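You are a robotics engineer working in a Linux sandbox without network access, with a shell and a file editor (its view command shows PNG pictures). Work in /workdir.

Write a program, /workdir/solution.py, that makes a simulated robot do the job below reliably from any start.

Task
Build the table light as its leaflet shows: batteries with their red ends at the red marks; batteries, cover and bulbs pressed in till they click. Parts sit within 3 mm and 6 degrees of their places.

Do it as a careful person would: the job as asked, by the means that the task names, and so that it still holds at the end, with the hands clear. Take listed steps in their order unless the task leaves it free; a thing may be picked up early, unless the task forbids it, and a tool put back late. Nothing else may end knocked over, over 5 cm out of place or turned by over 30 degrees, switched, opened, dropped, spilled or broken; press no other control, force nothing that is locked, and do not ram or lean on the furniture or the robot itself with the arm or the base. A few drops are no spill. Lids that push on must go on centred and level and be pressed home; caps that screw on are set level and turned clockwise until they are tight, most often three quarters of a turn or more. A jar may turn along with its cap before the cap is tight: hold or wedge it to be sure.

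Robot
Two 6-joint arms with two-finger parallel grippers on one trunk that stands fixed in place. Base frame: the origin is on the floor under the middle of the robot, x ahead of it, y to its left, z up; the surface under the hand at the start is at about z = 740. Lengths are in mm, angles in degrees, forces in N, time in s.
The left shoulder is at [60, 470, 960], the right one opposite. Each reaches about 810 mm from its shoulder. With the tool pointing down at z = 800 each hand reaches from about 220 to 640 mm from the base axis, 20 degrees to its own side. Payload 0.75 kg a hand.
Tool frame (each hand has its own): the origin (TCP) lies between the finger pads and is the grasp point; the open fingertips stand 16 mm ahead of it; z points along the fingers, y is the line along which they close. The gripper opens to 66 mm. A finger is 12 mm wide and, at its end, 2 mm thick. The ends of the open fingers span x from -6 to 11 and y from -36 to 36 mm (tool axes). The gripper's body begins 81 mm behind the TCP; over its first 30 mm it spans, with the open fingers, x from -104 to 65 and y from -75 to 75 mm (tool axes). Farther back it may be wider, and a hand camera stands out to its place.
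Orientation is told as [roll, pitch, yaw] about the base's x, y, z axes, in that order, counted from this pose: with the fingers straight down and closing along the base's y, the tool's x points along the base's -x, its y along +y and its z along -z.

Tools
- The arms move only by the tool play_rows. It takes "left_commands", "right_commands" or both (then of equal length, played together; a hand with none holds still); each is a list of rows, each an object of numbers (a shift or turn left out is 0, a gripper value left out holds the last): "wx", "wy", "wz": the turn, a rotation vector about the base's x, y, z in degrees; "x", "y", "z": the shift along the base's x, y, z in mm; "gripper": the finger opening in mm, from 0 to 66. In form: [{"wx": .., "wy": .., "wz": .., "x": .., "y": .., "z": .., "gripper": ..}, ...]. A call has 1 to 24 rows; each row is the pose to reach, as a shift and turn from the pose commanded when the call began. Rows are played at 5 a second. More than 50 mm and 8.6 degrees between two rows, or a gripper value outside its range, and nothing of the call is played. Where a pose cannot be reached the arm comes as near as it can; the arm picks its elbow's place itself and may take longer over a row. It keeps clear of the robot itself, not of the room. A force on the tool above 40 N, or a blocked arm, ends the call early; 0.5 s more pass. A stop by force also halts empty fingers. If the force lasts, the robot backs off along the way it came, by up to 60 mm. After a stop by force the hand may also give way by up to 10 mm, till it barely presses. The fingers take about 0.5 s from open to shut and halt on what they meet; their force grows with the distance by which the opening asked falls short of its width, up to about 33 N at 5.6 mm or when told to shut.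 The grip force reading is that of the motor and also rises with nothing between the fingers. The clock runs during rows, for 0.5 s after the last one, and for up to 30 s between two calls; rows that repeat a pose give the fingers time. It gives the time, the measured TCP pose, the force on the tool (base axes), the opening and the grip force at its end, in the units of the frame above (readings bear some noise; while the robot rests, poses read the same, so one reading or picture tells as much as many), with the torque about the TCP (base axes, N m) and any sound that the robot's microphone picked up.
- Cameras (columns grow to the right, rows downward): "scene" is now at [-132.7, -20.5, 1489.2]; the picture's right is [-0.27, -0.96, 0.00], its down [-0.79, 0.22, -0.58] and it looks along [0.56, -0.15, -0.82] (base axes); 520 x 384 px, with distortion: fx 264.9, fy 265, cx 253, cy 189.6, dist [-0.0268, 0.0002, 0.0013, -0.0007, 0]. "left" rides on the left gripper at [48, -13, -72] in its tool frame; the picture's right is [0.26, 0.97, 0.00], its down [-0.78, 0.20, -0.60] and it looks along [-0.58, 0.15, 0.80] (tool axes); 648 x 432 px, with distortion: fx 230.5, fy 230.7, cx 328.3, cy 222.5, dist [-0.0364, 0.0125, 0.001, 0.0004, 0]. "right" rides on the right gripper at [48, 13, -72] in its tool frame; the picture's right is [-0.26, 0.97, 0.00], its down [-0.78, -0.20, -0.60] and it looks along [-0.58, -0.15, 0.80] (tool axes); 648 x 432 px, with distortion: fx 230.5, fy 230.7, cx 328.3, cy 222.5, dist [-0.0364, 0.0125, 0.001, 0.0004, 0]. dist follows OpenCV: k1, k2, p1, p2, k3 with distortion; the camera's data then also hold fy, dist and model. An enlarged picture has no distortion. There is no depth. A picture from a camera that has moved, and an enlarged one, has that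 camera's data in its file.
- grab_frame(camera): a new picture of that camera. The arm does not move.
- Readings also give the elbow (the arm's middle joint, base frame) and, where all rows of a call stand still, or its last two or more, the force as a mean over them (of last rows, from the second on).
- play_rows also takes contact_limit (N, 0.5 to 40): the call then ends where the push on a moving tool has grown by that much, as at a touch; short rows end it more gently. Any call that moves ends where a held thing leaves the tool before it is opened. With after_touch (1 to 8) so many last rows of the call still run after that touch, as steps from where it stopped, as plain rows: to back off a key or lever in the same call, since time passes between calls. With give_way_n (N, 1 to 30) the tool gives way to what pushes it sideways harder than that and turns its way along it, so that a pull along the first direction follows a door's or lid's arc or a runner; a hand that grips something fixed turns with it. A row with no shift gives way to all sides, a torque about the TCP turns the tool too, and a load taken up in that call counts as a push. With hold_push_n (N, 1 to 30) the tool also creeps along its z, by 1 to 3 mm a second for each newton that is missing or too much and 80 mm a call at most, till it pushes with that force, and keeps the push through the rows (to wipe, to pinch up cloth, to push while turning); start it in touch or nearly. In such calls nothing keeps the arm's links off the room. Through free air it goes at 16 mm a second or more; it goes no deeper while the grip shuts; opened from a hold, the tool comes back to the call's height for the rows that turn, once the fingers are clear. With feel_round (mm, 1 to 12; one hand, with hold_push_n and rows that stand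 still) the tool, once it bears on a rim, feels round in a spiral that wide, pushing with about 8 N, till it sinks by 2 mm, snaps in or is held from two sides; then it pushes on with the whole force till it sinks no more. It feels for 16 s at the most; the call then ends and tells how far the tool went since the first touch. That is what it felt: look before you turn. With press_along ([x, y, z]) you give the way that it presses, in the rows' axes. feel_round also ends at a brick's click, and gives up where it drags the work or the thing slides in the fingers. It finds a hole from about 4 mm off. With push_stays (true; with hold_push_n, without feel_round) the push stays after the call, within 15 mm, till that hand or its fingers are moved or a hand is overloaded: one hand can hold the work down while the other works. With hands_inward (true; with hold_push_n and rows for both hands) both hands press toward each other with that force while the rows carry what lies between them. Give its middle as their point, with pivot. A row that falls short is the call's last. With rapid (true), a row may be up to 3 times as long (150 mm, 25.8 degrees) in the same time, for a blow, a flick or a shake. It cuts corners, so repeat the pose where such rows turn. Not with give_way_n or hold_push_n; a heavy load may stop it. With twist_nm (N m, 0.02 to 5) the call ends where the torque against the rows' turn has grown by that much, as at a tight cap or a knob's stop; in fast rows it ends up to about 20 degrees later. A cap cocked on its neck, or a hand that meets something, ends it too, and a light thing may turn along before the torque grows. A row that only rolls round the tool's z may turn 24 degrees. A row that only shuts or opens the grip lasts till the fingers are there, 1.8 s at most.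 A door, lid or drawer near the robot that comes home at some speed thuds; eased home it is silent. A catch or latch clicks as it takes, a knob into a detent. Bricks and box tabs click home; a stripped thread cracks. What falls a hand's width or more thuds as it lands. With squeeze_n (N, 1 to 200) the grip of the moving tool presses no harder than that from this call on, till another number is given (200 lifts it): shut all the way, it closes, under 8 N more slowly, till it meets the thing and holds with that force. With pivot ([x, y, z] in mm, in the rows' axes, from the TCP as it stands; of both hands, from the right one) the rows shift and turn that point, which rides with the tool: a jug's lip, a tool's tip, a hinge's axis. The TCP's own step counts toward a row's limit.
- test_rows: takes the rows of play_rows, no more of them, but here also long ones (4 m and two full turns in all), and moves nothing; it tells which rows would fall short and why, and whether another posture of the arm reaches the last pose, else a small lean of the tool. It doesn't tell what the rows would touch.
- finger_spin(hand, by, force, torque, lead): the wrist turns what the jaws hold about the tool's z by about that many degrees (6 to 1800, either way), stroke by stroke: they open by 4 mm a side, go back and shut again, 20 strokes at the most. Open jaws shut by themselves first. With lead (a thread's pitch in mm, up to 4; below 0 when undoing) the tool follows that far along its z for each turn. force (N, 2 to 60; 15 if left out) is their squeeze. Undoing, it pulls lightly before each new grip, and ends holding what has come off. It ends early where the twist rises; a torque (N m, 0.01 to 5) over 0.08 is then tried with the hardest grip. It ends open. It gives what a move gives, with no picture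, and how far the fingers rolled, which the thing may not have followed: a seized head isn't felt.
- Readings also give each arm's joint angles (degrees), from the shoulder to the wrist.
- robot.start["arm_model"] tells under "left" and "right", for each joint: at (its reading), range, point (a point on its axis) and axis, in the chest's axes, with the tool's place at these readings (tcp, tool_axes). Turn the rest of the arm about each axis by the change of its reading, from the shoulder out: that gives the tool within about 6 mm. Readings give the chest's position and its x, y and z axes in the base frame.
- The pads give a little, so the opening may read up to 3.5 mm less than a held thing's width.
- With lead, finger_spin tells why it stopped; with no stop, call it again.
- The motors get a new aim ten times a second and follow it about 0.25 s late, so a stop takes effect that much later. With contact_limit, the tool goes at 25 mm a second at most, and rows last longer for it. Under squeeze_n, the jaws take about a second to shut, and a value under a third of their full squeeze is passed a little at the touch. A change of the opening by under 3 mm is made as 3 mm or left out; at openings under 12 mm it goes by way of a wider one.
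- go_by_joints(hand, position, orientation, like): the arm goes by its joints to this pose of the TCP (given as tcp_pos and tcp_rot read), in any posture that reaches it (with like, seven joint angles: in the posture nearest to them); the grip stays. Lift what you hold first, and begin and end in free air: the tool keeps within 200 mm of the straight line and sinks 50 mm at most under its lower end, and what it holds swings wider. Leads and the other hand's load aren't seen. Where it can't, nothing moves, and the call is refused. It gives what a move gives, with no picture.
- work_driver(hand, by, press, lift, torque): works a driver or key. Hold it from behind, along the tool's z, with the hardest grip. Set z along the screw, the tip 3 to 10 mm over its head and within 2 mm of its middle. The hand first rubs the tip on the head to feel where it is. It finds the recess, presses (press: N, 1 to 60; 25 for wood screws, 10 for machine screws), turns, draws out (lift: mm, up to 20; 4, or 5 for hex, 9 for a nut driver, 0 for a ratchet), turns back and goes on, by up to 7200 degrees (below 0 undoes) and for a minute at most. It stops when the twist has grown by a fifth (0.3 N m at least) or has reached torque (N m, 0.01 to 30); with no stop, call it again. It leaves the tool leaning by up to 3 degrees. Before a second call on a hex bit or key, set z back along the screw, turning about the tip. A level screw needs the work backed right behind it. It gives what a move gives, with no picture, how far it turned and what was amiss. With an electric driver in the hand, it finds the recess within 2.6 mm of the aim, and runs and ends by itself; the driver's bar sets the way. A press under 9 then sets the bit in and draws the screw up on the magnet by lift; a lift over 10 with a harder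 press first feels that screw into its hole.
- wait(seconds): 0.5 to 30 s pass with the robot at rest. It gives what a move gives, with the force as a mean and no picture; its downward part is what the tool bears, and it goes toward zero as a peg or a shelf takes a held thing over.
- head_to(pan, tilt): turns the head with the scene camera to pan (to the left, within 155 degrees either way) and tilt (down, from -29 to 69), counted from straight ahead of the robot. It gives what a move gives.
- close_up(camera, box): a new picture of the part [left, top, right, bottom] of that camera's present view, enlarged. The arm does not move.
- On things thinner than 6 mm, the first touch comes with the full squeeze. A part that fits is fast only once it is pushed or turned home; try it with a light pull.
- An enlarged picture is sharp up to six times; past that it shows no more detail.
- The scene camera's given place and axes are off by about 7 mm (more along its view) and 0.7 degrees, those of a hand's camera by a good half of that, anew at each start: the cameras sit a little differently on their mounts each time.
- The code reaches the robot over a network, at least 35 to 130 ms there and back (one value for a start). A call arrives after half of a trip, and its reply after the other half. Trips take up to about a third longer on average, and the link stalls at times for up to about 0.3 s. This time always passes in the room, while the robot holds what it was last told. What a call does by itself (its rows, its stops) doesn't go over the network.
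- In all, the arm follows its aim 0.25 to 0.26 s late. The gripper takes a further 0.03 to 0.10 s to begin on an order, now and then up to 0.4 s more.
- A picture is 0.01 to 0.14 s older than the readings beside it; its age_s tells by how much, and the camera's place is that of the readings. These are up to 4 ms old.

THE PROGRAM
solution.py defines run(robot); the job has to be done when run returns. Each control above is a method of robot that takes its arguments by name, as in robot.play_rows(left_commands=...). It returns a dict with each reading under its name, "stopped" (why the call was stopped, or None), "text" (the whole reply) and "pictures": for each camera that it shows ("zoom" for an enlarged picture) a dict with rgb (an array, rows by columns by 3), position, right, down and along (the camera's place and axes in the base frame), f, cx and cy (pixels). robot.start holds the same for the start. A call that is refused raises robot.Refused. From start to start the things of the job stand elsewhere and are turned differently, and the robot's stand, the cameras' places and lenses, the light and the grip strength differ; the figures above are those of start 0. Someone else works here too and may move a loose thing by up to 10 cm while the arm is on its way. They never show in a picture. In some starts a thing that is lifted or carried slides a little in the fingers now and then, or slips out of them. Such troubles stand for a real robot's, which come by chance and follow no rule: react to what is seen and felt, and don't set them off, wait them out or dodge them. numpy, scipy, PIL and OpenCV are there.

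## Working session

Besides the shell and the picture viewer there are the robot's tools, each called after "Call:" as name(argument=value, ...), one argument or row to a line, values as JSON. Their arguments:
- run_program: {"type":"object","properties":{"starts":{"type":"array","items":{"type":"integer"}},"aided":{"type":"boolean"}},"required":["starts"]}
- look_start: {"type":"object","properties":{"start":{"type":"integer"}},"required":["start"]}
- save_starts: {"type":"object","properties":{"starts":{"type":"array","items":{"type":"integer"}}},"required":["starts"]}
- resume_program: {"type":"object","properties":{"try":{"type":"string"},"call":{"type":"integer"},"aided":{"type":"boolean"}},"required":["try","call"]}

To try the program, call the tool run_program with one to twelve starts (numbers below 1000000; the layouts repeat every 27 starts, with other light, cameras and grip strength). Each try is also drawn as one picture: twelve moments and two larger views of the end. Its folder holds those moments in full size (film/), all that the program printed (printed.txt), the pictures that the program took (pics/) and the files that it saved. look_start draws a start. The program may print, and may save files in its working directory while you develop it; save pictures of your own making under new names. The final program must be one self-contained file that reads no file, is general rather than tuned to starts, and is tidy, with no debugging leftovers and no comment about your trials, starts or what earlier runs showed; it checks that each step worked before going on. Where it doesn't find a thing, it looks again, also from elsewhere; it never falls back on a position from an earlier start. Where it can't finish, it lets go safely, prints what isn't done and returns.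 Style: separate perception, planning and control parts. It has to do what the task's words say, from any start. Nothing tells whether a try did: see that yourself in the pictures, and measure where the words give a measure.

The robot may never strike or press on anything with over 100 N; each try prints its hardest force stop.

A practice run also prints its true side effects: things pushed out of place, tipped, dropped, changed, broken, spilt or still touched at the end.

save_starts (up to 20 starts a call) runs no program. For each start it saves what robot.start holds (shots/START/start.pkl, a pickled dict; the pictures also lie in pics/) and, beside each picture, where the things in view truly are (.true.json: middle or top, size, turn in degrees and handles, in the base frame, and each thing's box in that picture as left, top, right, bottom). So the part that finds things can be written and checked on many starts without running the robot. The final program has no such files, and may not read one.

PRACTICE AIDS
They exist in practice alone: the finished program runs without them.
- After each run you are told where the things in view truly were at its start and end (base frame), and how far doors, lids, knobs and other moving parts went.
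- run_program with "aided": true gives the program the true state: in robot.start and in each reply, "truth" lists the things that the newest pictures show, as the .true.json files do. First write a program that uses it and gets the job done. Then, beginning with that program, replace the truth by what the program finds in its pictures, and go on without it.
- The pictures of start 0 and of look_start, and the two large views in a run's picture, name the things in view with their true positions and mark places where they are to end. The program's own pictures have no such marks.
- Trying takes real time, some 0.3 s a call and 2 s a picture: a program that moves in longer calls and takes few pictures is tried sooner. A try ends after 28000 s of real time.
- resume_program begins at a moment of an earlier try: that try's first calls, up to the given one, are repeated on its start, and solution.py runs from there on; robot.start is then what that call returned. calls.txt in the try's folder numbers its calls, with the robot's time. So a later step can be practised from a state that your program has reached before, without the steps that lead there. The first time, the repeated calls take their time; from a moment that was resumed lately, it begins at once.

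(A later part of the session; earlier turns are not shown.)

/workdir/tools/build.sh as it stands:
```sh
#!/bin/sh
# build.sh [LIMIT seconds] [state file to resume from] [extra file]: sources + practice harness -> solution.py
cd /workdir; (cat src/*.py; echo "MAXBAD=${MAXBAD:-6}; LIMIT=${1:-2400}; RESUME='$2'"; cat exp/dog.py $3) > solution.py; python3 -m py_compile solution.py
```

```bash
cd /workdir; cat src/n_scout.py
```

```text
# ======================================================================================
# Control, part 2: looking round the bench
# ======================================================================================

ROOF = block("roof", (150, 760), (-700, 700), (700, 882))
# Where a hand looks at its side of the bench: (x from the middle of the mat, distance, lean).
SIDE_STOPS = [(0, 330, 20), (110, 290, 30), (-130, 290, 30), (0, 300, 35)]
BASE_STOPS = [(260, 45), (230, 55)]
HEAD_POSES = [(0, 52), (-7, 47), (7, 57)]


class Crew:
    """Both arms and the cameras. One arm works at a time, while the other is parked."""

    def __init__(self, robot):
        self.calibration = Calibration()
        self.eyes = Eyes(robot, self.calibration)
        self.arms = [Arm(robot, hand, self.calibration) for hand in SIDE]

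    def travel(self, arm, goal, things, opening=None):
        self.park(things, but=arm)
        way, room = route(arm, goal, things, max(arm.width, opening or 0), arm.load)
        note('travel', goal=goal.round(), room=room, n=len(way)) if room < 3 else None  #D
        arm.follow(way, opening, speed=90 if arm.load is None else 44, rest=3)
        note('~travel', hand=arm.hand, q=arm.q, goal=goal, lag=arm.aim - arm.q, slack=arm.slack)  #D

    def park(self, things, but=None):
        for arm in self.arms:
            goal, speed = (PARKED, 90) if arm.load is None else (READY, 44)
            if arm is not but and np.abs(arm.q - goal).max() > 10:
                arm.follow(route(arm, goal, things, arm.width, arm.load)[0], speed=speed)

    def back_off(self, arm):
        """After a stop, lifts the hand clear and makes sure of its aim again."""
        for _ in range(3):
            if arm.astray:
                with suppress(Trouble):
                    arm.follow([raised(arm, arm.q, np.clip(TABLE_Z + 190 - arm.tool[2, 3], 25, 110))], speed=20)
                    arm.reset_to(raised(arm, arm.q, 8))

    def retire(self, arm, bench):
        """Parks an arm; what it still holds is set down on its mat first."""
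        self.back_off(arm)
        if arm.load is not None:
            mat = bench.tray if arm.hand == "left" else bench.mat
            load = apply(arm.tool, arm.load)
            above = shifted(arm.tool, apply(mat.T, (-90, -115, 60)) - (*load.mean(axis=0)[:2], load[:, 2].min()))
            self.travel(arm, arm.posture_for(above), bench.obstacles())
            arm.glide(shifted(above, -50 * UP), 8)
            arm.set_opening(FULL_OPENING)
            arm.load = None
        self.park(bench.obstacles(), but=next(other for other in self.arms if other is not arm))


class Scout:
    """Finds out what is where."""

    def __init__(self, crew):
        self.crew, self.calibration, self.eyes = crew, crew.calibration, crew.eyes
        self.bench, self.marks, self.views = None, [], []

    def survey(self):
        """Maps the bench, calibrates the arms on it and reads the leaflet; gives the leaflet's steps."""
        for arm in self.crew.arms:
            arm.reset_to(PARKED)
        steps = None
        for pan, tilt in HEAD_POSES:
            self.eyes.aim_head(pan, tilt)
            if self.bench is None:
                self._map_bench()
            if self.bench is not None:
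                steps = self._read_leaflet()
            if steps:
                break
        else:
            raise Trouble("the base, the mats or the leaflet cannot be made out")
        self.bench.seats = [seat for step in steps for seat in step]
        self._tour(self.crew.arms, calibrating=True)
        self.marks = []
        self._search()
        Search(self.bench, self.views[:1]).find_clutter()
        return steps

    def _map_bench(self):
        view = self.eyes.overview()
        found = [find_base(view, BASE)]
        if found[0][0] is None:
            return
        y, aside = found[0][0].T[1, 3], np.arange(190, 350, 60)
        found += [find_mat(view, "tray", TRAY, y + aside), find_mat(view, "mat", MAT, y - aside)]
        wide = self.eyes.from_head([(x, y, z) for x, z in ((590, TABLE_Z), (900, 1020)) for y in (-420, 400)])
        leaflet, leaflet_fit = find_leaflet(wide)
        note('wide', wide, [leaflet] if leaflet else [])  #D
        if leaflet is None or any(thing is None for thing, _ in found):
            return
        for thing, fit in found:
            self.calibration.add_landmark(thing.name, thing.T)
            self.calibration.sight(view, thing.name, fit)
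        self.calibration.solve()
        self.marks, self.views = [thing for thing, _ in found], [view]
        self.bench = Bench(*self.marks, leaflet)
        self.leaflet_seen = (wide, inv(wide.T) @ leaflet_fit.T)

    def _read_leaflet(self):
        wide, seen = self.leaflet_seen
        leaflet = self.bench.leaflet
        leaflet.T = self.calibration.camera(wide.source) @ seen
        view = self.eyes.from_head(apply(leaflet.T, [(0, y, z) for y in (-215, 215) for z in (-5, 300)]))
        leaflet.T = track(leaflet, [view], (), spread(4, 4, 4, 0.5, 0.5, 1)).T
        self.leaflet_seen = (view, inv(view.T) @ leaflet.T)
        reading = read_leaflet(view, leaflet)
        note('leaflet', view, [leaflet], reading=reading)  #D
        return reading and building_steps(*reading)

    def _side_of(self, arm):
        """The mat on an arm's side, and spots all over the ground where parts of that side may be."""
        bench, more = self.bench, self.bench.outskirts
        mat, ys = (bench.tray, (-240, 201 + more)) if arm.hand == "left" else (bench.mat, (-160 - more, 201))
        return mat, apply(mat.T, [(x, y, 10) for x in range(-200, 201, 40) for y in range(*ys, 40)])

    def _cover(self, views, spots):
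        """How well the views show each spot; each steep view adds 1."""
        return sum((view.shows(spots) * np.clip((unit(view.eye - spots)[:, 2] - 0.6) / 0.3, 0, 1)
                    for view in views if view.source[0] != "scene"), np.zeros(len(spots)))

    def _tour(self, arms, calibrating=False):
        for arm in arms:
            mat = self._side_of(arm)[0]
            for k, (x, distance, lean) in enumerate(SIDE_STOPS):
                self.look_at(arm, apply(mat.T, (x, 0, 15)), distance, lean, mat, calibrating)
                if calibrating and k == 0:
                    self._sight_fingers(arm, mat)
                if calibrating and k % 2 == 0:
                    self.look_at(arm, self.bench.base.centre, *BASE_STOPS[k // 2], self.bench.base, True)

    def _sight_fingers(self, arm, mat):
        """Finds where the hand's camera sits, by how its fingers show against the bright mat."""
        ends = [(x, y, z) for x in (-15, 18) for y in (-52, 52) for z in (-14, 20)]
        q = np.vstack([self._viewpoints(arm, apply(mat.T, (x, y, 0)), 235, 40)
                       for x in (-70, 0, 70) for y in (-60, 60)])
        eyes = (arm.tool_at(q) @ arm.mount)[:, None, :3, 3]
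        rays = apply(arm.tool_at(q), JAWS.marks[::10, :3]) - eyes
        behind = eyes + rays * (eyes[..., 2:] - TABLE_Z) / np.maximum(-rays[..., 2:], 1)
        costs = outside_by(np.abs(apply(inv(mat.T), behind)[..., :2]) - (150, 105)).clip(0).mean(axis=1)
        views = []
        for _ in range(4):
            best = q[(costs + np.abs(q - arm.q).max(axis=1) / 40).argmin()]
            costs += 25 * np.exp(-np.abs(q - best).max(axis=1) / 30)
            self.crew.travel(arm, best, self.ceiling, FULL_OPENING)
            views.append(self.eyes.from_hand(arm, apply(arm.tool, ends)))
            fit = find_fingers(views, arm.said_mount)
            note('fingers', views[-1], share=fit.share, n=fit.count, off=twist_between(np.eye(4), fit.T))  #D
            if fit.share > 0.98 - 0.04 * len(views) and len(views) > 1:
                break
        self.calibration.sight_fingers(arm.hand, arm.said_mount, fit)

    @property
    def ceiling(self):
        """What a hand keeps clear of while it looks round."""
        return [ROOF, TRUNK, Thing("leaflet", LEAFLET, self.bench.leaflet.T, berth=25.0)]

    def _viewpoints(self, arm, target, distance, lean):
        q = np.vstack([viewpoints(arm, target, distance * k, lean) for k in (1, 1.25)])
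        return q[arm_gaps(arm, q, FULL_OPENING, self.ceiling).min(axis=1) > 0] if len(q) else q

    def look_at(self, arm, target, distance, lean, mark=None, calibrating=False):
        """Takes a view of the target from above; None if the arm finds no place for that."""
        bench, calibration = self.bench, self.calibration
        q = self._viewpoints(arm, target, distance, lean)
        if not len(q):
            return None
        spots = apply(mark.T, mark.corners) if mark is bench.base else self._side_of(arm)[1]
        spots = spots if mark else target + 50 * directions(20) * [1, 1, 0.3]
        eyes = (arm.tool_at(q) @ arm.mount)[:, None, :3, 3]
        cover = in_sight(arm, q, spots, FULL_OPENING) * np.clip((unit(eyes - spots)[..., 2] - 0.6) / 0.3, 0, 1)
        score = (3 if mark is bench.base else 20) * (cover * 0.3 ** self._cover(self.views, spots)).mean(axis=1)
        score -= np.abs(q - arm.q).max(axis=1) / 100
        if calibrating:
            score += [calibration.gain((arm.hand, each, forward(arm.hand, each) @ arm.said_mount), target, mark.name)
                      for each in q]
        self.crew.travel(arm, q[score.argmax()], self.ceiling, FULL_OPENING)
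        view = self.eyes.from_hand(arm, np.vstack([target, spots[in_sight(arm, arm.q[None], spots, FULL_OPENING)[0]]]), 0.55)
        sighted = [self._sight(view, thing) for thing in sorted(self.marks, key=lambda thing: thing is not mark)]
        note('tour', view, self.marks, hand=arm.hand, q=arm.q.round(), ok=sighted)  #D
        if any(sighted) or not calibrating:
            self.views.append(view)
        return view

    def _sight(self, view, mark):
        """Betters the calibration by a landmark, if the view shows enough of it."""
        calibration = self.calibration
        if len(visible_edges(view, mark.shape, mark.T)) < 50 or view.scale(mark.centre) < 0.7:
            return False
        doubt = 2 * calibration.doubt(view.source, mark.centre, mark.name)
        fit = align(mark, [view], (), doubt + spread(3, 3, 3, 1, 1, 1), 2, track(mark, [view], (), doubt).T)
        if fit.share < 0.6 or fit.count < 50:
            return False
        calibration.sight(view, mark.name, fit)
        calibration.solve()
        for thing in self.marks:
            thing.T = calibration.landmark(thing.name)
        for each in (view, *self.views):
            each.T = calibration.camera(each.source)
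        leaflet_view, seen = self.leaflet_seen
        self.bench.leaflet.T = calibration.camera(leaflet_view.source) @ seen
        return True

    def _search(self, rounds=3):
        """Finds the loose parts in the views, and looks again where some are missing or doubtful."""
        bench, checked = self.bench, []
        for more in range(rounds, -1, -1):
            bench.parts = [part for part in bench.parts if part not in bench.loose or part.credit > TRUSTED
                           or not self._cover(self.views, part.centre[None])[0]]
            search = Search(bench, self.views)
            if "cover" in bench.missing():
                search.find_cover()
            for name in sorted(set(bench.missing()) & set(KINDS), key=lambda name: -KINDS[name].stencils[0].shape.radius):
                search.find(KINDS[name], bench.missing()[name])
            for part in bench.loose:
                bench.settle(part)
            doubtful = [part.centre for part in bench.loose if part.credit <= TRUSTED
                        and all(np.linalg.norm(part.centre - point) > 25 for point in checked)]
            note('search', missing=bench.missing(), doubtful=' '.join(f'{p.name[:6]}{p.centre[:2].round()}{p.credit:.2f}' for p in bench.loose if p.credit <= .55))  #D
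            if not more or not (doubtful or bench.missing()):
                break
            for point in doubtful[:3]:
                checked.append(point)
                self._look_closer(point)
            for arm in self._arms_for(bench.missing()):
                self._look_further(self._side_of(arm)[1], 2 + bench.outskirts // 120)

    def _look_further(self, spots, count):
        """Takes so many views of where the spots have been seen least."""
        nearby, untried = np.linalg.norm(spots[:, None] - spots, axis=2) < 70, np.ones(len(spots), bool)
        while count and untried.any():
            i = (untried * (nearby @ (untried * 0.2 ** self._cover(self.views, spots)))).argmax()
            untried &= ~nearby[i]
            count -= self._look_closer(spots[i]) is not None

    def _arms_for(self, names):
        hands = {"right" if name == "cover" or "shade" in name else "left" for name in names}
        return [arm for arm in self.crew.arms if arm.hand in hands]

    def _look_closer(self, point):
        """A view of the point from the nearer empty hand that can take one, or None."""
        arms = sorted(self.crew.arms, key=lambda arm: np.linalg.norm(SHOULDER[arm.hand] - point))
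        return next(filter(None, (self.look_at(arm, point, 230, 45) for arm in arms if arm.load is None)), None)

    def finds(self, part):
        """Whether a closer look shows the part about where it is on the map."""
        view = self._look_closer(part.centre)
        return view is not None and gauge_loose(part, view, self.bench)

    def seek(self, lost):
        """Seeks a part that is not where it was: round there first, then all over the bench."""
        bench, known = self.bench, self.bench.loose
        self.views = [self._find_fixtures()]
        bench.forget(lost)
        self._check_seats(self.views[0])
        if lost.name in bench.missing():
            self._look_closer(np.r_[lost.centre[:2], TABLE_Z + 15])
            self._search(rounds=1)
        if lost.name in bench.missing() or any(part.credit <= TRUSTED for part in bench.loose if part not in known):
            self.take_stock()
        for part in bench.loose:
            if part.shape is lost.shape and np.linalg.norm(part.centre - lost.centre) < 12:
                part.credit, part.refusals = FOUND_AGAIN, lost.refusals

    def take_stock(self):
        """Forgets the loose parts, and finds everything afresh. While some are missing, each time
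        the search goes farther out; a heap in which a part turns up was a wrong guess."""
        bench = self.bench
        self.views = [self._find_fixtures()]
        bench.parts = bench.riders
        self._check_seats(self.views[0])
        self._tour(self._arms_for(bench.missing()))
        self._search()
        bench.outskirts = min(bench.outskirts + 120 * bool(bench.missing()), 240)
        for part in bench.loose:
            if part.credit > TRUSTED:
                bench.clutter = [heap for heap in bench.clutter if heap.distance(part.centre[None])[0] > 0]

    def look_over(self):
        """Finds the base and the mats again, and checks what is on the base."""
        self._check_seats(self._find_fixtures())

    def _find_fixtures(self):
        """Brings the base and the mats on the map to where an overview shows them; gives that."""
        bench = self.bench
        self.crew.park(bench.obstacles())
        for pan, tilt in HEAD_POSES:
            self.eyes.aim_head(pan, tilt)
            view = self.eyes.overview()
            fit = refind_base(view, Joined([bench.base, *bench.riders]), bench.base.T)
            note('base', view, [Thing('base', Joined([bench.base, *bench.riders]), fit.T)], share=fit.share, place=flat_place(fit.T)) if fit else None  #D
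            if fit:
                bench.move_base(on_table(view, fit.T))
                for mat in (bench.tray, bench.mat):
                    fit = refind_mat(view, mat)
                    note('mat', name=mat.name, share=fit and fit.share, d=fit and flat_place(on_table(view, fit.T)) - flat_place(mat.T)) if not fit or np.linalg.norm(twist_between(mat.T, on_table(view, fit.T))) > 1.5 else None  #D
                    if fit:
                        bench.move_mat(mat, on_table(view, fit.T))
                return view
        raise Trouble("the base cannot be found")

    def _check_seats(self, view):
        """Puts the map right where a lost part stands in a seat or a rack, or where one has left its seat."""
        bench = self.bench
        for seat in bench.seats:
            if not seat.part and seat.name in set(bench.missing()) & set(KINDS) and not (seat.on and not seat.on.part):
                part = Thing(seat.name, seat.shape, shifted(bench.base.T @ seat.T, 2 * seat.clicks * UP))
                if stands_there(part, view, bench):
                    bench.parts.append(part)
                    if not seat.clicks:
                        bench.seat(part, seat)
        for hole in SMALL_RACK_HOLES:
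            part = Thing("bulb", BULB, pose(p=apply(bench.tray.T, hole) - PIN * UP))
            if "bulb" in bench.missing() and bench.has_room_for(part) and stands_there(part, view, bench):
                bench.parts.append(part)
        for seat in reversed(bench.seats):
            if seat.part and not seat.clicks:
                fit = gauge_seated(seat.part, view, bench)
                note('check', name=seat.name, share=fit.share, n=fit.count) if fit.share < .65 else None  #D
                if fit.count > 45 and fit.share < 0.4 and not self.finds(seat.part):
                    print(f"A {seat.name} has left its place.")
                    bench.forget(seat.part)
        bench.move_base(bench.base.T)
```

```bash
cd /workdir; MAXBAD=12 tools/build.sh 4800 /workdir/runs/037_start130/dbg/state_779.pkl; tail -c 3500 solution.py; ls runs | tail -15
```

```text
0 else f'{x:.1f}' for x in v.ravel())+']'
    return f'{v:.2f}' if isinstance(v,(float,np.floating)) else str(v)
def _pack(o):
    f=io.BytesIO(); names={id(v):k for k,v in globals().items() if isinstance(v,(type,Thing,Blocks,Turned)) and getattr(v,'__module__',__name__)==Thing.__module__}
    names.update({id(v):f'STEMS[{k}]' for k,v in STEMS.items()}); names.update({id(v):f'SHADES["{k}"]' for k,v in SHADES.items()})
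    class P(pickle.Pickler):
        def persistent_id(s,x):
            if isinstance(x,_Rec): return '_N["robot"]'
            return names.get(id(x))
        def reducer_override(s,x):
            if type(x) is View: return View,(x.rgb,x.f,x.centre,x.T,x.blinds,x.source)
            return NotImplemented
    P(f).dump(o); return f.getvalue()
def _unpack(fn):
    class U(pickle.Unpickler):
        def persistent_load(s,k): return eval(k,globals())
    return U(open(fn,'rb')).load()
def note(tag,view=None,things=(),others=(),**d):
    _N['n']+=1; n=_N['n']
    if tag=='TROUBLE' and 'no click here' not in d['why']:
        _N['bad']=_N.get('bad',0)+1
        if _N['bad']>MAXBAD: open('log.txt','a').write(f"GIVE UP {d}\n"); raise KeyboardInterrupt('too many troubles')
    if tag[0]=='~':
        with open('dbg/data.pkl','ab') as f: pickle.dump((n,tag,d),f)
        return
    with open('log.txt','a') as f: print(f"{n} c{_N['calls']} {_N['t']:.0f}s {tag} "+' '.join(f'{k}={_fmt(v)}' for k,v in d.items() if not isinstance(v,str) or v),file=f)
    if view is not None: open(f'dbg/{n:04d}_{tag}.pkl','wb').write(_pack(dict(view=view,things=list(things),others=list(others),d=d)))
def checkpoint(b): open(f"dbg/state_{_N['calls']}.pkl",'wb').write(_pack(b))
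class _Rec:
    def __init__(s,r): s._r=r; s.start=r.start; s.Refused=r.Refused
    def __getattr__(s,k):
        f=getattr(s._r,k)
        def g(**a):
            r=f(**a); _N['calls']+=1; _N['t']=r.get('time',_N['t'])
            with open('dbg/calls.pkl','ab') as h: pickle.dump((_N['calls'],k,a,{x:y for x,y in r.items() if x!='pictures'}),h)
            if r.get('stopped'): note('STOP',why=r['stopped'],text=r['text'])
            return r
        return g
_run=run
def run(robot):
    import signal,threading,sys; os.makedirs('dbg',exist_ok=True)
    def boom(*a): raise TimeoutError('watchdog')
    try: signal.signal(signal.SIGALRM,boom); signal.alarm(LIMIT)
    except Exception as e: print('no alarm',e)
    def die(): print('watchdog kill'); sys.stdout.flush(); os._exit(3)
    t=threading.Timer(LIMIT+30,die); t.daemon=True; t.start(); _N['robot']=robot=_Rec(robot)
    try:
        if RESUME:
            b=_unpack(RESUME); _N['calls']=int(RESUME.split('_')[-1][:-4]); resume(b)
        else: _run(robot)
    except KeyboardInterrupt as e: print(e)
    finally: t.cancel(); signal.alarm(0)
def resume(b):
    if not hasattr(b,'bench'):
        b.bench=b.scout.bench; b.planner.base_weighed=None
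        for a in b.crew.arms: a.misses=[]; a.astray=False
        for s in b.bench.seats: s.tolerance=.9 if 'shade' in s.name else .45
    for t in [*b.bench.parts,b.bench.base]:
        t.__dict__.setdefault('refusals',Counter())
    for s in b.bench.seats: s.rank=s.on.shape.length if s.name=='bulb' else 0
    for s in b.bench.seats: s.__dict__.setdefault('mute',False)
    b.scout.marks=[]; b.bench.__dict__.setdefault('outskirts',0)
    b.planner.approaches=approaches(b.steps)
    for a in b.crew.arms: a.clicked=False
    try: b.build()
    except Trouble as t: print('Stopped',t)
    b.finish()
036_start121
036_start126
037_start116
037_start117
037_start118
037_start119
037_start120
037_start122
037_start123
037_start124
037_start125
037_start127
037_start128
037_start130
038_start130
```

Call:
resume_program(
  try="037_start130",
  call=779,
  aided=true,
)

```text
start 130: the program ran to its end; ended at 2214 s after 725 calls; force stops 0; side effects: none; picture: runs/039_start130/film.png
truly, at the start (base frame, mm): table light base middle [492.0, -82.0, 761.0], turned 87.0 degrees; short stem middle [542.0, 237.0, 778.0], turned -31.0 degrees; red shade middle [529.0, -300.0, 768.0], turned -36.0 degrees; medium stem middle [512.0, 67.0, 774.0], turned -31.0 degrees; yellow shade middle [665.0, -367.0, 768.0], turned -73.0 degrees; tall stem middle [440.0, 282.0, 799.0], turned 90.0 degrees; green shade middle [602.0, -262.0, 768.0], turned 112.0 degrees; medium stem middle [440.0, 138.0, 789.0], turned 90.0 degrees; purple shade middle [583.0, -386.0, 768.0], turned -139.0 degrees; short stem middle [377.0, 182.0, 770.0], turned -157.0 degrees; blue shade middle [490.0, -424.0, 768.0], turned -73.0 degrees; push-in bulb middle [371.0, 229.0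, 747.0], turned -164.0 degrees; push-in bulb middle [420.0, 383.0, 747.0], turned -104.0 degrees; push-in bulb middle [394.0, 74.0, 747.0], turned -46.0 degrees; push-in bulb middle [629.0, 344.0, 747.0], turned 174.0 degrees; battery middle [688.0, 373.0, 747.0], turned 158.0 degrees
truly, at the end (base frame, mm): table light base middle [455.0, -78.0, 761.0], turned 101.0 degrees; short stem middle [408.0, 14.0, 782.0], turned 54.0 degrees; red shade middle [529.0, -300.0, 768.0], turned -37.0 degrees; medium stem middle [437.0, -133.0, 792.0], turned -128.0 degrees; yellow shade middle [665.0, -367.0, 768.0], turned -74.0 degrees; tall stem middle [427.0, -84.0, 802.0], turned -62.0 degrees; green shade middle [602.0, -262.0, 768.0], turned 112.0 degrees; medium stem middle [417.0, -34.0, 792.0], turned -10.0 degrees; purple shade middle [583.0, -386.0, 768.0], turned -139.0 degrees; short stem middle [448.0, -182.0, 782.0], turned 104.0 degrees; blue shade middle [490.0, -424.0, 768.0], turned -73.0 degrees; push-in bulb middle [408.0, 14.0, 824.0], turned 49.0 degrees; push-in bulb middle [417.0, -34.0, 844.0], turned -43.0 degrees; push-in bulb middle [427.0, -84.0, 864.0], turned 67.0 degrees; push-in bulb middle [437.0, -133.0, 844.0], turned -92.0 degrees; push-in bulb middle [558.0, 537.0, 747.0], turned 129.0 degrees
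no way is found to bring a bulb to its place
no way is found to bring a bulb to its place
no way is found to bring a bulb to its place
no way is found to bring a bulb to its place
no way is found to bring a bulb to its place
Stopped too many attempts
Not done: bulb, red shade, yellow shade, green shade, purple shade, blue shade
```

```bash
cd /workdir; cat src/a_geom.py src/b_shapes.py src/c_things.py
```

```text
from collections import Counter
from contextlib import suppress

import cv2
import numpy as np
from scipy.linalg import block_diag
from scipy.optimize import linear_sum_assignment
from scipy.spatial import ConvexHull, cKDTree
from scipy.spatial.transform import Rotation

UP = np.array([0.0, 0.0, 1.0])


def unit(v):
    v = np.asarray(v, float)
    return v / np.maximum(np.linalg.norm(v, axis=-1, keepdims=True), 1e-12)


def rot(vec):
    """Rotation matrix of a rotation vector in degrees."""
    return cv2.Rodrigues(np.radians(np.asarray(vec, float)))[0]


def rotvec(R):
    return np.degrees(Rotation.from_matrix(R).as_rotvec())


def pose(R=np.eye(3), p=(0, 0, 0)):
    R, p = np.asarray(R, float), np.asarray(p, float)
    T = np.zeros(np.broadcast_shapes(R.shape[:-2], p.shape[:-1]) + (4, 4))
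    T[..., :3, :3], T[..., :3, 3], T[..., 3, 3] = R, p, 1
    return T


def inv(T):
    back = np.swapaxes(T[..., :3, :3], -1, -2)
    return pose(back, -(back @ T[..., :3, 3:])[..., 0])


def apply(T, points):
    """Points (n x 3, or one) moved by a pose, or by each of many poses."""
    points = np.asarray(points, float)
    shift = T[..., :3, 3] if points.ndim == 1 else T[..., None, :3, 3]
    return points @ np.swapaxes(T[..., :3, :3], -1, -2) + shift


def shifted(T, by):
    return pose(T[..., :3, :3], T[..., :3, 3] + by)


def twist_pose(twist, centre):
    """The rigid motion that shifts by twist[:3] (mm) and turns by twist[3:] (deg) about centre."""
    R = rot(twist[3:])
    return pose(R, centre + twist[:3] - R @ centre)


def twist_between(A, B, centre=None):
    """The twist about centre (else A's origin) that takes pose A to pose B."""
    centre = A[:3, 3] if centre is None else centre
    motion = B @ inv(A)
    return np.r_[apply(motion, centre) - centre, rotvec(motion[:3, :3])]


def angle_between(a, b):
    return np.degrees(np.arccos(np.clip((unit(a) * unit(b)).sum(axis=-1), -1, 1)))


def turn_between(a, b):
    """The least turn, as a rotation vector, that takes direction a to direction b."""
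    return unit(np.cross(a, b) + (1e-9, 2e-9, 0)) * angle_between(a, b)


# ======================================================================================
# Shapes: what the things look like (edges to match) and what room they take (solids)
# ======================================================================================

# How the log colour changes on stepping over an edge into a thing. ANY has no set way.
ANY = (0.0, 0.0, 0.0)
DARK = (-0.33, -0.33, -0.33)
BRASS = (0.7, 0.7, -1.4)
TINT = {"red": (1.0, -0.8, -0.2), "yellow": (0.5, 0.5, -1.0), "green": (-1.0, 1.0, 0.0),
        "purple": (0.1, -1.0, 0.9), "blue": (-0.8, 0.0, 0.8)}
NO_EDGES = np.zeros((0, 12))


class Solid:
    """A convex body: its corners and the planes (n . x + d <= 0) that bound it."""

    def __init__(self, corners):
        hull = ConvexHull(corners)
        self.corners = np.asarray(corners, float)[hull.vertices]
        self.planes = np.unique(hull.equations.round(5), axis=0)

    @classmethod
    def box(cls, xs, ys, zs):
        return cls([(x, y, z) for x in xs for y in ys for z in zs])

    @classmethod
    def turned(cls, profile):
        turn = np.linspace(0, 2 * np.pi, 16, endpoint=False)
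        return cls([(r * np.cos(a), r * np.sin(a), z) for z, r in profile for a in turn])

    def skin(self, step):
        """Points on the body's surface, about step apart, among them its corners."""
        rows = [self.corners]
        for a, b, c in self.corners[ConvexHull(self.corners).simplices]:
            n = int(max(np.linalg.norm(b - a), np.linalg.norm(c - a), np.linalg.norm(c - b)) / step * 2) + 1
            i, j = np.triu_indices(n + 1)
            rows.append(a + (b - a) * i[:, None] / n + (c - a) * (1 - j[:, None] / n))
        points = np.vstack(rows)
        sides = (np.abs(points @ self.planes[:, :3].T + self.planes[:, 3]) < 0.01).sum(axis=1)
        points = points[np.argsort(-sides, kind="stable")]
        tree, free, kept = cKDTree(points), np.ones(len(points), bool), []
        for i in range(len(points)):
            if free[i] or i < len(self.corners):
                kept.append(i)
                free[tree.query_ball_point(points[i], 0.8 * step)] = False
        return points[kept]

    def met_at(self, points, eye, swell):
        """At what share of the way from the eye to each point the body, swollen by so many mm,
        is met; 1 if it is not."""
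        start = eye @ self.planes[:, :3].T + self.planes[:, 3] - swell
        rate = (points - eye) @ self.planes[:, :3].T
        cross = -start / np.where(np.abs(rate) < 1e-9, 1e-9, rate)
        enter = np.maximum(np.where(rate <= -1e-9, cross, 0.0).max(axis=1), 0.0)
        leave = np.minimum(np.where(rate > -1e-9, cross, 1.0).min(axis=1), 1.0)
        return np.where(enter < leave, enter, 1.0)

    def hides(self, points, eye, swell):
        return self.met_at(points, eye, swell) < 1


class Tube(Solid):
    """A round body with a bore along its z, through which one can see."""

    def __init__(self, length, radius, bore):
        super().__init__(Solid.turned([(0, radius), (length, radius)]).corners)
        self.length, self.bore = length, bore

    def hides(self, points, eye, swell):
        way = points - eye
        shares = np.clip((np.array([0, self.length]) - eye[2]) / np.where(way[:, 2:] == 0, 1e-9, way[:, 2:]), 0, 1)
        ends = eye[:2] + shares[..., None] * way[:, None, :2]
        return super().hides(points, eye, swell) & (np.linalg.norm(ends, axis=2).max(axis=1) > self.bore - 0.8)


def outside_by(excess):
    """The signed distance to a body, from how far points exceed its bounds along each axis."""
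    return np.linalg.norm(np.maximum(excess, 0), axis=-1) + np.minimum(excess.max(axis=-1), 0)


def line_edges(a, b, outward, tint, step):
    """Edge samples as rows: point, tangent, outward direction, tint."""
    a, b = np.array(a, float), np.array(b, float)
    n = max(2, int(np.linalg.norm(b - a) / step))
    share = (np.arange(n)[:, None] + 0.5) / n
    return np.c_[a + share * (b - a), np.tile(np.r_[unit(b - a), outward, tint], (n, 1))]


def circle_edges(centre, radius, tint, n):
    turn = (np.arange(n) + 0.5) * 2 * np.pi / n
    out = np.c_[np.cos(turn), np.sin(turn), np.zeros(n)]
    return np.c_[np.array(centre) + radius * out, np.cross(UP, out), out, np.tile(tint, (n, 1))]


def outline_edges(xs, ys, z, tint, step):
    (x0, x1), (y0, y1) = xs, ys
    sides = [((x0, y0), (x1, y0), (0, -1)), ((x0, y1), (x1, y1), (0, 1)),
             ((x0, y0), (x0, y1), (-1, 0)), ((x1, y0), (x1, y1), (1, 0))]
    return np.vstack([line_edges((*a, z), (*b, z), (*o, 0), tint, step) for a, b, o in sides])


def box_silhouette(bounds, eye, tint, step, foot=True):
    """The edges of a box that part a face turned to the eye from one turned away."""
    rows = [NO_EDGES]
    for i, j, k in ((0, 1, 2), (0, 2, 1), (1, 2, 0)):
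        for si, sj in ((0, 0), (0, 1), (1, 0), (1, 1)):
            seen_i = (eye[i] - bounds[i][si]) * (2 * si - 1) > 0
            seen_j = (eye[j] - bounds[j][sj]) * (2 * sj - 1) > 0
            if seen_i != seen_j and (foot or (j, sj) != (2, 0)):
                a, b, out = np.zeros((3, 3))
                a[i], a[j], a[k] = bounds[i][si], bounds[j][sj], bounds[k][0]
                b[i], b[j], b[k] = a[i], a[j], bounds[k][1]
                out[i], out[j] = 2 * si - 1, 2 * sj - 1
                rows.append(line_edges(a, b, out, tint, step))
    return np.vstack(rows)


def own_edges(rows, eye, solids, tints):
    """Drops the samples that a thing hides itself, and those with their own tint behind them."""
    for solid in solids:
        rows = rows[~solid.hides(rows[:, :3], eye, -0.15)]
    for solid, tint in zip(solids, tints):
        if any(tint):
            beyond = rows[:, :3] + 0.4 * rows[:, 6:9]
            behind = solid.hides(beyond + 60 * unit(beyond - eye), eye, 0.0)
            rows = rows[~(behind & np.all(rows[:, 9:] == tint, axis=1))]
    return rows


class Blocks:
    """A thing of boxes with marks on them. A box is (xs, ys, zs, tint, step, foot);
    a plain one is (xs, ys, zs) and only takes room."""

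    def __init__(self, boxes, marks=(), plain=()):
        self.boxes = boxes
        self.marks = np.vstack([NO_EDGES, *marks])
        self.bounds = np.array([box[:3] for box in (*boxes, *plain)], float)
        self.solids = [Solid.box(*bounds) for bounds in self.bounds]

    def distance(self, points):
        return np.min([outside_by(np.maximum(bounds[:, 0] - points, points - bounds[:, 1]))
                       for bounds in self.bounds], axis=0)

    def edges(self, eye):
        rows = np.vstack([NO_EDGES] + [box_silhouette(box[:3], eye, *box[3:]) for box in self.boxes])
        return np.vstack([own_edges(rows, eye, self.solids, [box[3] for box in self.boxes]),
                          own_edges(self.marks, eye, self.solids, [])])


class Turned:
    """A thing that is round about its z: pieces (profile of (z, radius), tint), and rings
    (z, radius, tint, way) where the colour changes; way points from the tint to the rest,
    as (radial, axial)."""

    def __init__(self, pieces, rings=(), step=1.5, solids=None):
        self.pieces, self.rings, self.step = pieces, rings, step
        self.solids = solids or [Solid.turned(profile) for profile, _ in pieces]
        self.tints = [tint for _, tint in pieces]
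        self.length = max(z for profile, _ in pieces for z, _ in profile)
        self.radius = max(r for profile, _ in pieces for _, r in profile)

    def distance(self, points):
        r, z = np.hypot(points[:, 0], points[:, 1]), points[:, 2]
        return np.min([outside_by(np.c_[r - max(radius for _, radius in profile),
                                        np.maximum(profile[0][0] - z, z - profile[-1][0])])
                       for profile, _ in self.pieces], axis=0)

    def edges(self, eye):
        off, rows = max(np.hypot(eye[0], eye[1]), 1e-6), []
        for profile, tint in self.pieces:
            outline = [(profile[0][0], 0.0), *profile, (profile[-1][0], 0.0)]
            normals = [unit([z1 - z0, r0 - r1]) for (z0, r0), (z1, r1) in zip(outline, outline[1:])]
            for i, (z, r) in enumerate(profile):
                ring = self._ring(z, r, tint, unit(normals[i] + normals[i + 1]))
                ahead = off * ring[:, 0] / r - r
                seen = [n[0] * ahead + n[1] * (eye[2] - z) > 0 for n in normals[i:i + 2]]
                rows.append(ring[seen[0] != seen[1]])
            for (z0, r0), (z1, r1), n in zip(profile, profile[1:], normals[1:]):
                cos = (r0 - n[1] / n[0] * (eye[2] - z0)) / off
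                if abs(cos) < 0.97 and z1 - z0 > 1.6:
                    for sin in np.array([-1, 1]) * np.sqrt(1 - cos * cos):
                        rows.append(line_edges((r0 * cos, r0 * sin, z0), (r1 * cos, r1 * sin, z1),
                                               (cos * n[0], sin * n[0], n[1]), tint, self.step))
        turned_eye = np.array([off, 0.0, eye[2]])
        marks = np.vstack([NO_EDGES] + [self._ring(*ring) for ring in self.rings])
        rows = np.vstack([own_edges(np.vstack(rows), turned_eye, self.solids, self.tints),
                          own_edges(marks, turned_eye, self.solids, [])])
        spin = np.array([[eye[0], eye[1], 0], [-eye[1], eye[0], 0], [0, 0, off]]) / off
        rows[:, :9] = (rows[:, :9].reshape(-1, 3) @ spin).reshape(-1, 9)
        return rows

    def _ring(self, z, r, tint, way):
        rows = circle_edges((0, 0, z), r, tint, max(8, int(2 * np.pi * r / self.step)))
        rows[:, 6:9] = way[0] * rows[:, 6:9] + way[1] * UP
        return rows


CAUTION = {"stem": (2.0, 1.5), "leaflet": (3.0, 2.0), "mat": (-1.5, 0.3), "tray": (-1.0, 0.4), "base": (0.0, 0.3)}


class Thing:
    """A shape at a pose T. Berth is the room that has to stay round it; care, how much it
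    matters to leave more; credit, how surely it is there; refusals, how often it would not click
    in seats of each rank."""

    def __init__(self, name, shape, T, berth=None, care=None):
        self.name, self.shape, self.T = name, shape, T
        usual = CAUTION.get(name, (0.6, 0.5))
        self.berth, self.care = (usual[0] if berth is None else berth), (usual[1] if care is None else care)
        corners = np.vstack([solid.corners for solid in shape.solids])
        self.middle = (corners.min(axis=0) + corners.max(axis=0)) / 2
        self.reach = np.linalg.norm(corners - self.middle, axis=1).max()
        self.corners, self.credit, self.refusals = corners, 1.0, Counter()

    @property
    def centre(self):
        return apply(self.T, self.middle)

    @property
    def top(self):
        return np.r_[self.centre[:2], apply(self.T, self.corners)[:, 2].max()]

    def distance(self, points):
        return self.shape.distance(apply(inv(self.T), points))


# ======================================================================================
# The kit, as measured on the things themselves (mm, each in its own frame)
# ======================================================================================

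TABLE_Z = 740.0
MAT_TOP = 8.0
MAT_TINT = (-0.9, -0.1, 1.0)
WOOD_TINT = (0.9, 0.1, -1.0)

BOARD_TOP = 30.0
HOLES = [np.array([50.0 * i, 28.0, BOARD_TOP]) for i in range(-2, 3)]
HOLDER_Y = -27.0
BAYS = [np.array([x, HOLDER_Y, 39.4]) for x in (-28.45, 28.45)]
BATTERY_WITH_NUB = 50.2
RED_MARKS = [np.array([x, HOLDER_Y, 42.0]) for x in (-1.5, 55.4)]
PEG = 18.0
PIN = 8.0
KIT_STEMS = (60.0, 60.0, 80.0, 80.0, 100.0)
DISH_BELOW_TOP = 15.0
RACK_HOLES = [np.array([x, y, 27.0]) for x, y in
              ((-115, -72), (-115, 0), (-115, 72), (-50, -36), (-50, 36))]
SMALL_RACK_HOLES = [np.array([30.0, 44.0 * i, 17.0]) for i in range(-2, 3)]


def base_shape(covered):
    boxes = [((-125, 125), (-55, 55), (0, BOARD_TOP), ANY, 6, False)]
    marks = [circle_edges(hole, 9.2, BRASS, 24) for hole in HOLES]
    marks += [circle_edges(hole - 0.1 * UP, 6.3, DARK, 24) for hole in HOLES]
    if covered:
        bounds = COVER.bounds[0] + [[0], [HOLDER_Y], [BOARD_TOP]]
        return Blocks(boxes + [(*bounds, DARK, 2.5, True)], marks)
    across = (HOLDER_Y - 10.65, HOLDER_Y + 10.65)
    cheeks = [(xs, across, (32.4, 38.9)) for xs in ((-56, -41.8), (-15.3, 15.3), (41.8, 56))]
    walls = [(xs, across, (32.4, 41.5)) for xs in ((-56.85, -53.9), (-3, 3), (53.9, 56.85))]
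    boxes += [((-60, 60), (HOLDER_Y - 11, HOLDER_Y + 11), (BOARD_TOP, 32.4), DARK, 2.5, True)]
    boxes += [(*bounds, DARK, 2.5, False) for bounds in cheeks + walls]
    marks += [outline_edges((x - 1.5, x + 1.5), (y - 7.1, y + 7.1), z, TINT["red"], 2)
              for x, y, z in RED_MARKS]
    return Blocks(boxes, marks)


def tray_shape():
    """The mat that carries the two racks and the battery cradles."""
    boxes = [((-170, 170), (-125, 125), (0, MAT_TOP), MAT_TINT, 8, False),
             ((-140, -25), (-105, 105), (MAT_TOP, 27), WOOD_TINT, 6, True),
             ((15, 45), (-105, 105), (MAT_TOP, 17), WOOD_TINT, 6, True)]
    marks = [circle_edges(hole, 6.6, DARK, 16) for hole in RACK_HOLES]
    marks += [circle_edges(hole, 3.6, DARK, 14) for hole in SMALL_RACK_HOLES]
    cradles = [((88, 112), (y - 2.5, y + 2.5), (MAT_TOP, 19)) for y in (-66, -34, 34, 66)]
    return Blocks(boxes, marks, cradles)


def stem_shape(length):
    top = length
    return Turned([([(0, 4.3), (1.8, 5.8), (PEG, 5.8)], BRASS),
                   ([(PEG, 7.4), (top - 18, 7.4)], BRASS),
                   ([(top - 18, 19.5), (top - 15, 19.5)], ANY),
                   ([(top - 15, 15.4), (top - 10.9, 15.4), (top - 8.1, 13.2)], DARK),
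                   ([(top - 8.1, 7.0), (top, 7.0)], DARK)],
                  [(top - 0.1, 3.8, DARK, (1, 0))], step=1.8)


def shade_shape(colour):
    return Turned([([(0, 18.75), (40, 18.75)], TINT[colour])], [(39.9, 15.9, DARK, (1, 0))], step=2.2,
                  solids=[Tube(40, 18.75, 15.9)])


COVER = Blocks([((-63.5, 63.5), (-14.5, 14.5), (0, 21.2), DARK, 2.0, True)])
BASE = base_shape(covered=False)
COVERED_BASE = base_shape(covered=True)
TRAY = tray_shape()
MAT = Blocks([((-170, 170), (-125, 125), (0, MAT_TOP), MAT_TINT, 8, False)])
LEAFLET = Blocks([((0, 3), (-214, 214), (0, 303), MAT_TINT, 10, True)])
LEAFLET_LEAN = pose(rot((0, 30, 0)))
STEMS = {length: stem_shape(length) for length in sorted(set(KIT_STEMS))}
SHADES = {colour: shade_shape(colour) for colour in TINT}
BULB = Turned([([(0, 1.9), (1.5, 3.0), (PIN, 3.0)], ANY),
               ([(PIN, 6.35), (17.2, 6.35)], DARK),
               ([(17.2, 6.0), (21.1, 7.52), (28.1, 7.52), (34, 5.55), (37.9, 2.55), (39.1, 0.4)], ANY)],
              step=1.0)
BATTERY = Turned([([(0, 7.0), (35.55, 7.0)], TINT["blue"]), ([(35.55, 7.0), (48.75, 7.0)], TINT["red"])],
                 [(35.55, 7.0, (0.8, 0.0, -0.8), (0, -1))], step=1.2)
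```

```bash
cd /workdir; cut -c1-200 runs/039_start130/log.txt | head -60; ls runs/039_start130/dbg | grep state
```

```text
1 c790 1156s base share=0.81 place=[457.5 -76.8 101.4]
4 c792 1160s tour hand=left q=[20.0 10.0 76 10.0 76 141] ok=[]
7 c794 1162s tour hand=left q=[10.0 21 78 21 58 150] ok=[]
10 c796 1164s tour hand=left q=[31 -3.0 101 5.0 68 152] ok=[]
13 c798 1166s tour hand=left q=[9.0 -5.0 114 29 45 140] ok=[]
16 c801 1172s tour hand=right q=[30 18.0 65 -21 91 -112] ok=[]
19 c803 1174s tour hand=right q=[12.0 35 45 -4.0 85 -153] ok=[]
22 c805 1176s tour hand=right q=[31 19.0 73 -14.0 97 -134] ok=[]
25 c807 1178s tour hand=right q=[27 22 66 -18.0 87 -137] ok=[]
26 c807 1178s search missing={'bulb': 1} doubtful=red sh[ 531. -299.]0.52
29 c810 1189s tour hand=left q=[19.0 53 31 12.0 76 -148] ok=[]
32 c812 1191s tour hand=left q=[39 42 52 4.0 64 -152] ok=[]
33 c812 1191s search missing={'bulb': 1} doubtful=red sh[ 531. -299.]0.52
34 c812 1191s travel goal=[53 44 53 1.0 84 -160] room=2.80 n=1
37 c814 1196s tour hand=left q=[54 44 53 1.0 84 -160] ok=[]
38 c814 1196s travel goal=[23 33 67 -20.0 73 -138] room=-3.99 n=2
41 c816 1199s tour hand=left q=[22 33 68 -20.0 73 -137] ok=[]
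42 c816 1199s search missing={'bulb': 1} doubtful=red sh[ 531. -299.]0.52
45 c818 1204s tour hand=left q=[39 42 54 4.0 63 -152] ok=[]
48 c820 1206s tour hand=left q=[60 22 85 -21 80 -125] ok=[]
49 c820 1206s search missing={'bulb': 1} doubtful=red sh[ 531. -299.]0.52
50 c831 1215s base share=0.81 place=[457.5 -76.8 101.4]
53 c833 1219s tour hand=left q=[11.0 33 42 21 101 66] ok=[]
56 c835 1222s tour hand=left q=[11.0 21 77 20.0 59 127] ok=[]
59 c837 1225s tour hand=left q=[21 23 65 15.0 98 24] ok=[]
62 c839 1227s tour hand=left q=[13.0 31 52 18.0 94 41] ok=[]
65 c842 1231s tour hand=right q=[-3.0 28 49 19.0 103 53] ok=[]
68 c844 1234s tour hand=right q=[16.0 37 43 -5.0 86 139] ok=[]
71 c846 1236s tour hand=right q=[3.0 2.0 94 14.0 83 77] ok=[]
74 c848 1238s tour hand=right q=[5.0 10.0 82 10.0 74 126] ok=[]
75 c848 1238s search missing={'bulb': 1}
78 c851 1247s tour hand=left q=[-14.0 52 33 21 84 60] ok=[]
81 c853 1249s tour hand=left q=[38 49 40 24 95 89] ok=[]
84 c855 1251s tour hand=left q=[38 44 50 4.0 66 112] ok=[]
85 c855 1251s search missing={'bulb': 1}
88 c857 1258s tour hand=left q=[-17.0 27 78 12.0 96 56] ok=[]
91 c859 1260s tour hand=left q=[-3.0 34 66 3.0 59 95] ok=[]
94 c861 1262s tour hand=left q=[38 48 41 24 95 112] ok=[]
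95 c861 1262s search missing={'bulb': 1}
98 c863 1268s tour hand=left q=[26 46 44 12.0 110 102] ok=[]
101 c865 1270s tour hand=left q=[39 45 47 4.0 67 112] ok=[]
104 c867 1273s tour hand=left q=[-4.0 32 70 0.0 101 71] ok=[]
105 c867 1273s search missing={'bulb': 1}
106 c867 1273s TROUBLE why=UPSET no way is found to bring a bulb to its place
107 c878 1281s base share=0.81 place=[457.6 -76.8 101.3]
110 c880 1285s tour hand=left q=[12.0 32 44 21 100 66] ok=[]
113 c882 1288s tour hand=left q=[12.0 21 77 20.0 59 127] ok=[]
116 c884 1290s tour hand=left q=[20.0 7.0 88 16.0 80 93] ok=[]
119 c886 1292s tour hand=left q=[21 16.0 75 8.0 74 142] ok=[]
122 c889 1296s tour hand=right q=[-3.0 33 41 20.0 106 78] ok=[]
125 c891 1298s tour hand=right q=[16.0 37 43 -5.0 86 138] ok=[]
128 c893 1301s tour hand=right q=[3.0 2.0 95 14.0 83 76] ok=[]
131 c895 1302s tour hand=right q=[-1.0 28 56 16.0 96 53] ok=[]
132 c895 1302s search missing={'bulb': 1} doubtful=red sh[ 531. -298.]0.50
135 c898 1313s tour hand=left q=[-4.0 44 48 -14.0 72 -95] ok=[]
138 c900 1315s tour hand=left q=[-17.0 35 64 -5.0 103 -63] ok=[]
141 c902 1319s tour hand=left q=[39 42 52 4.0 64 -152] ok=[]
142 c902 1319s travel goal=[53 44 53 1.0 84 -160] room=2.80 n=1
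145 c904 1320s tour hand=left q=[54 44 54 1.0 83 -160] ok=[]
146 c904 1320s search missing={'bulb': 1} doubtful=red sh[ 531. -298.]0.50
state_1026.pkl
state_1185.pkl
state_1344.pkl
state_779.pkl
state_867.pkl
```

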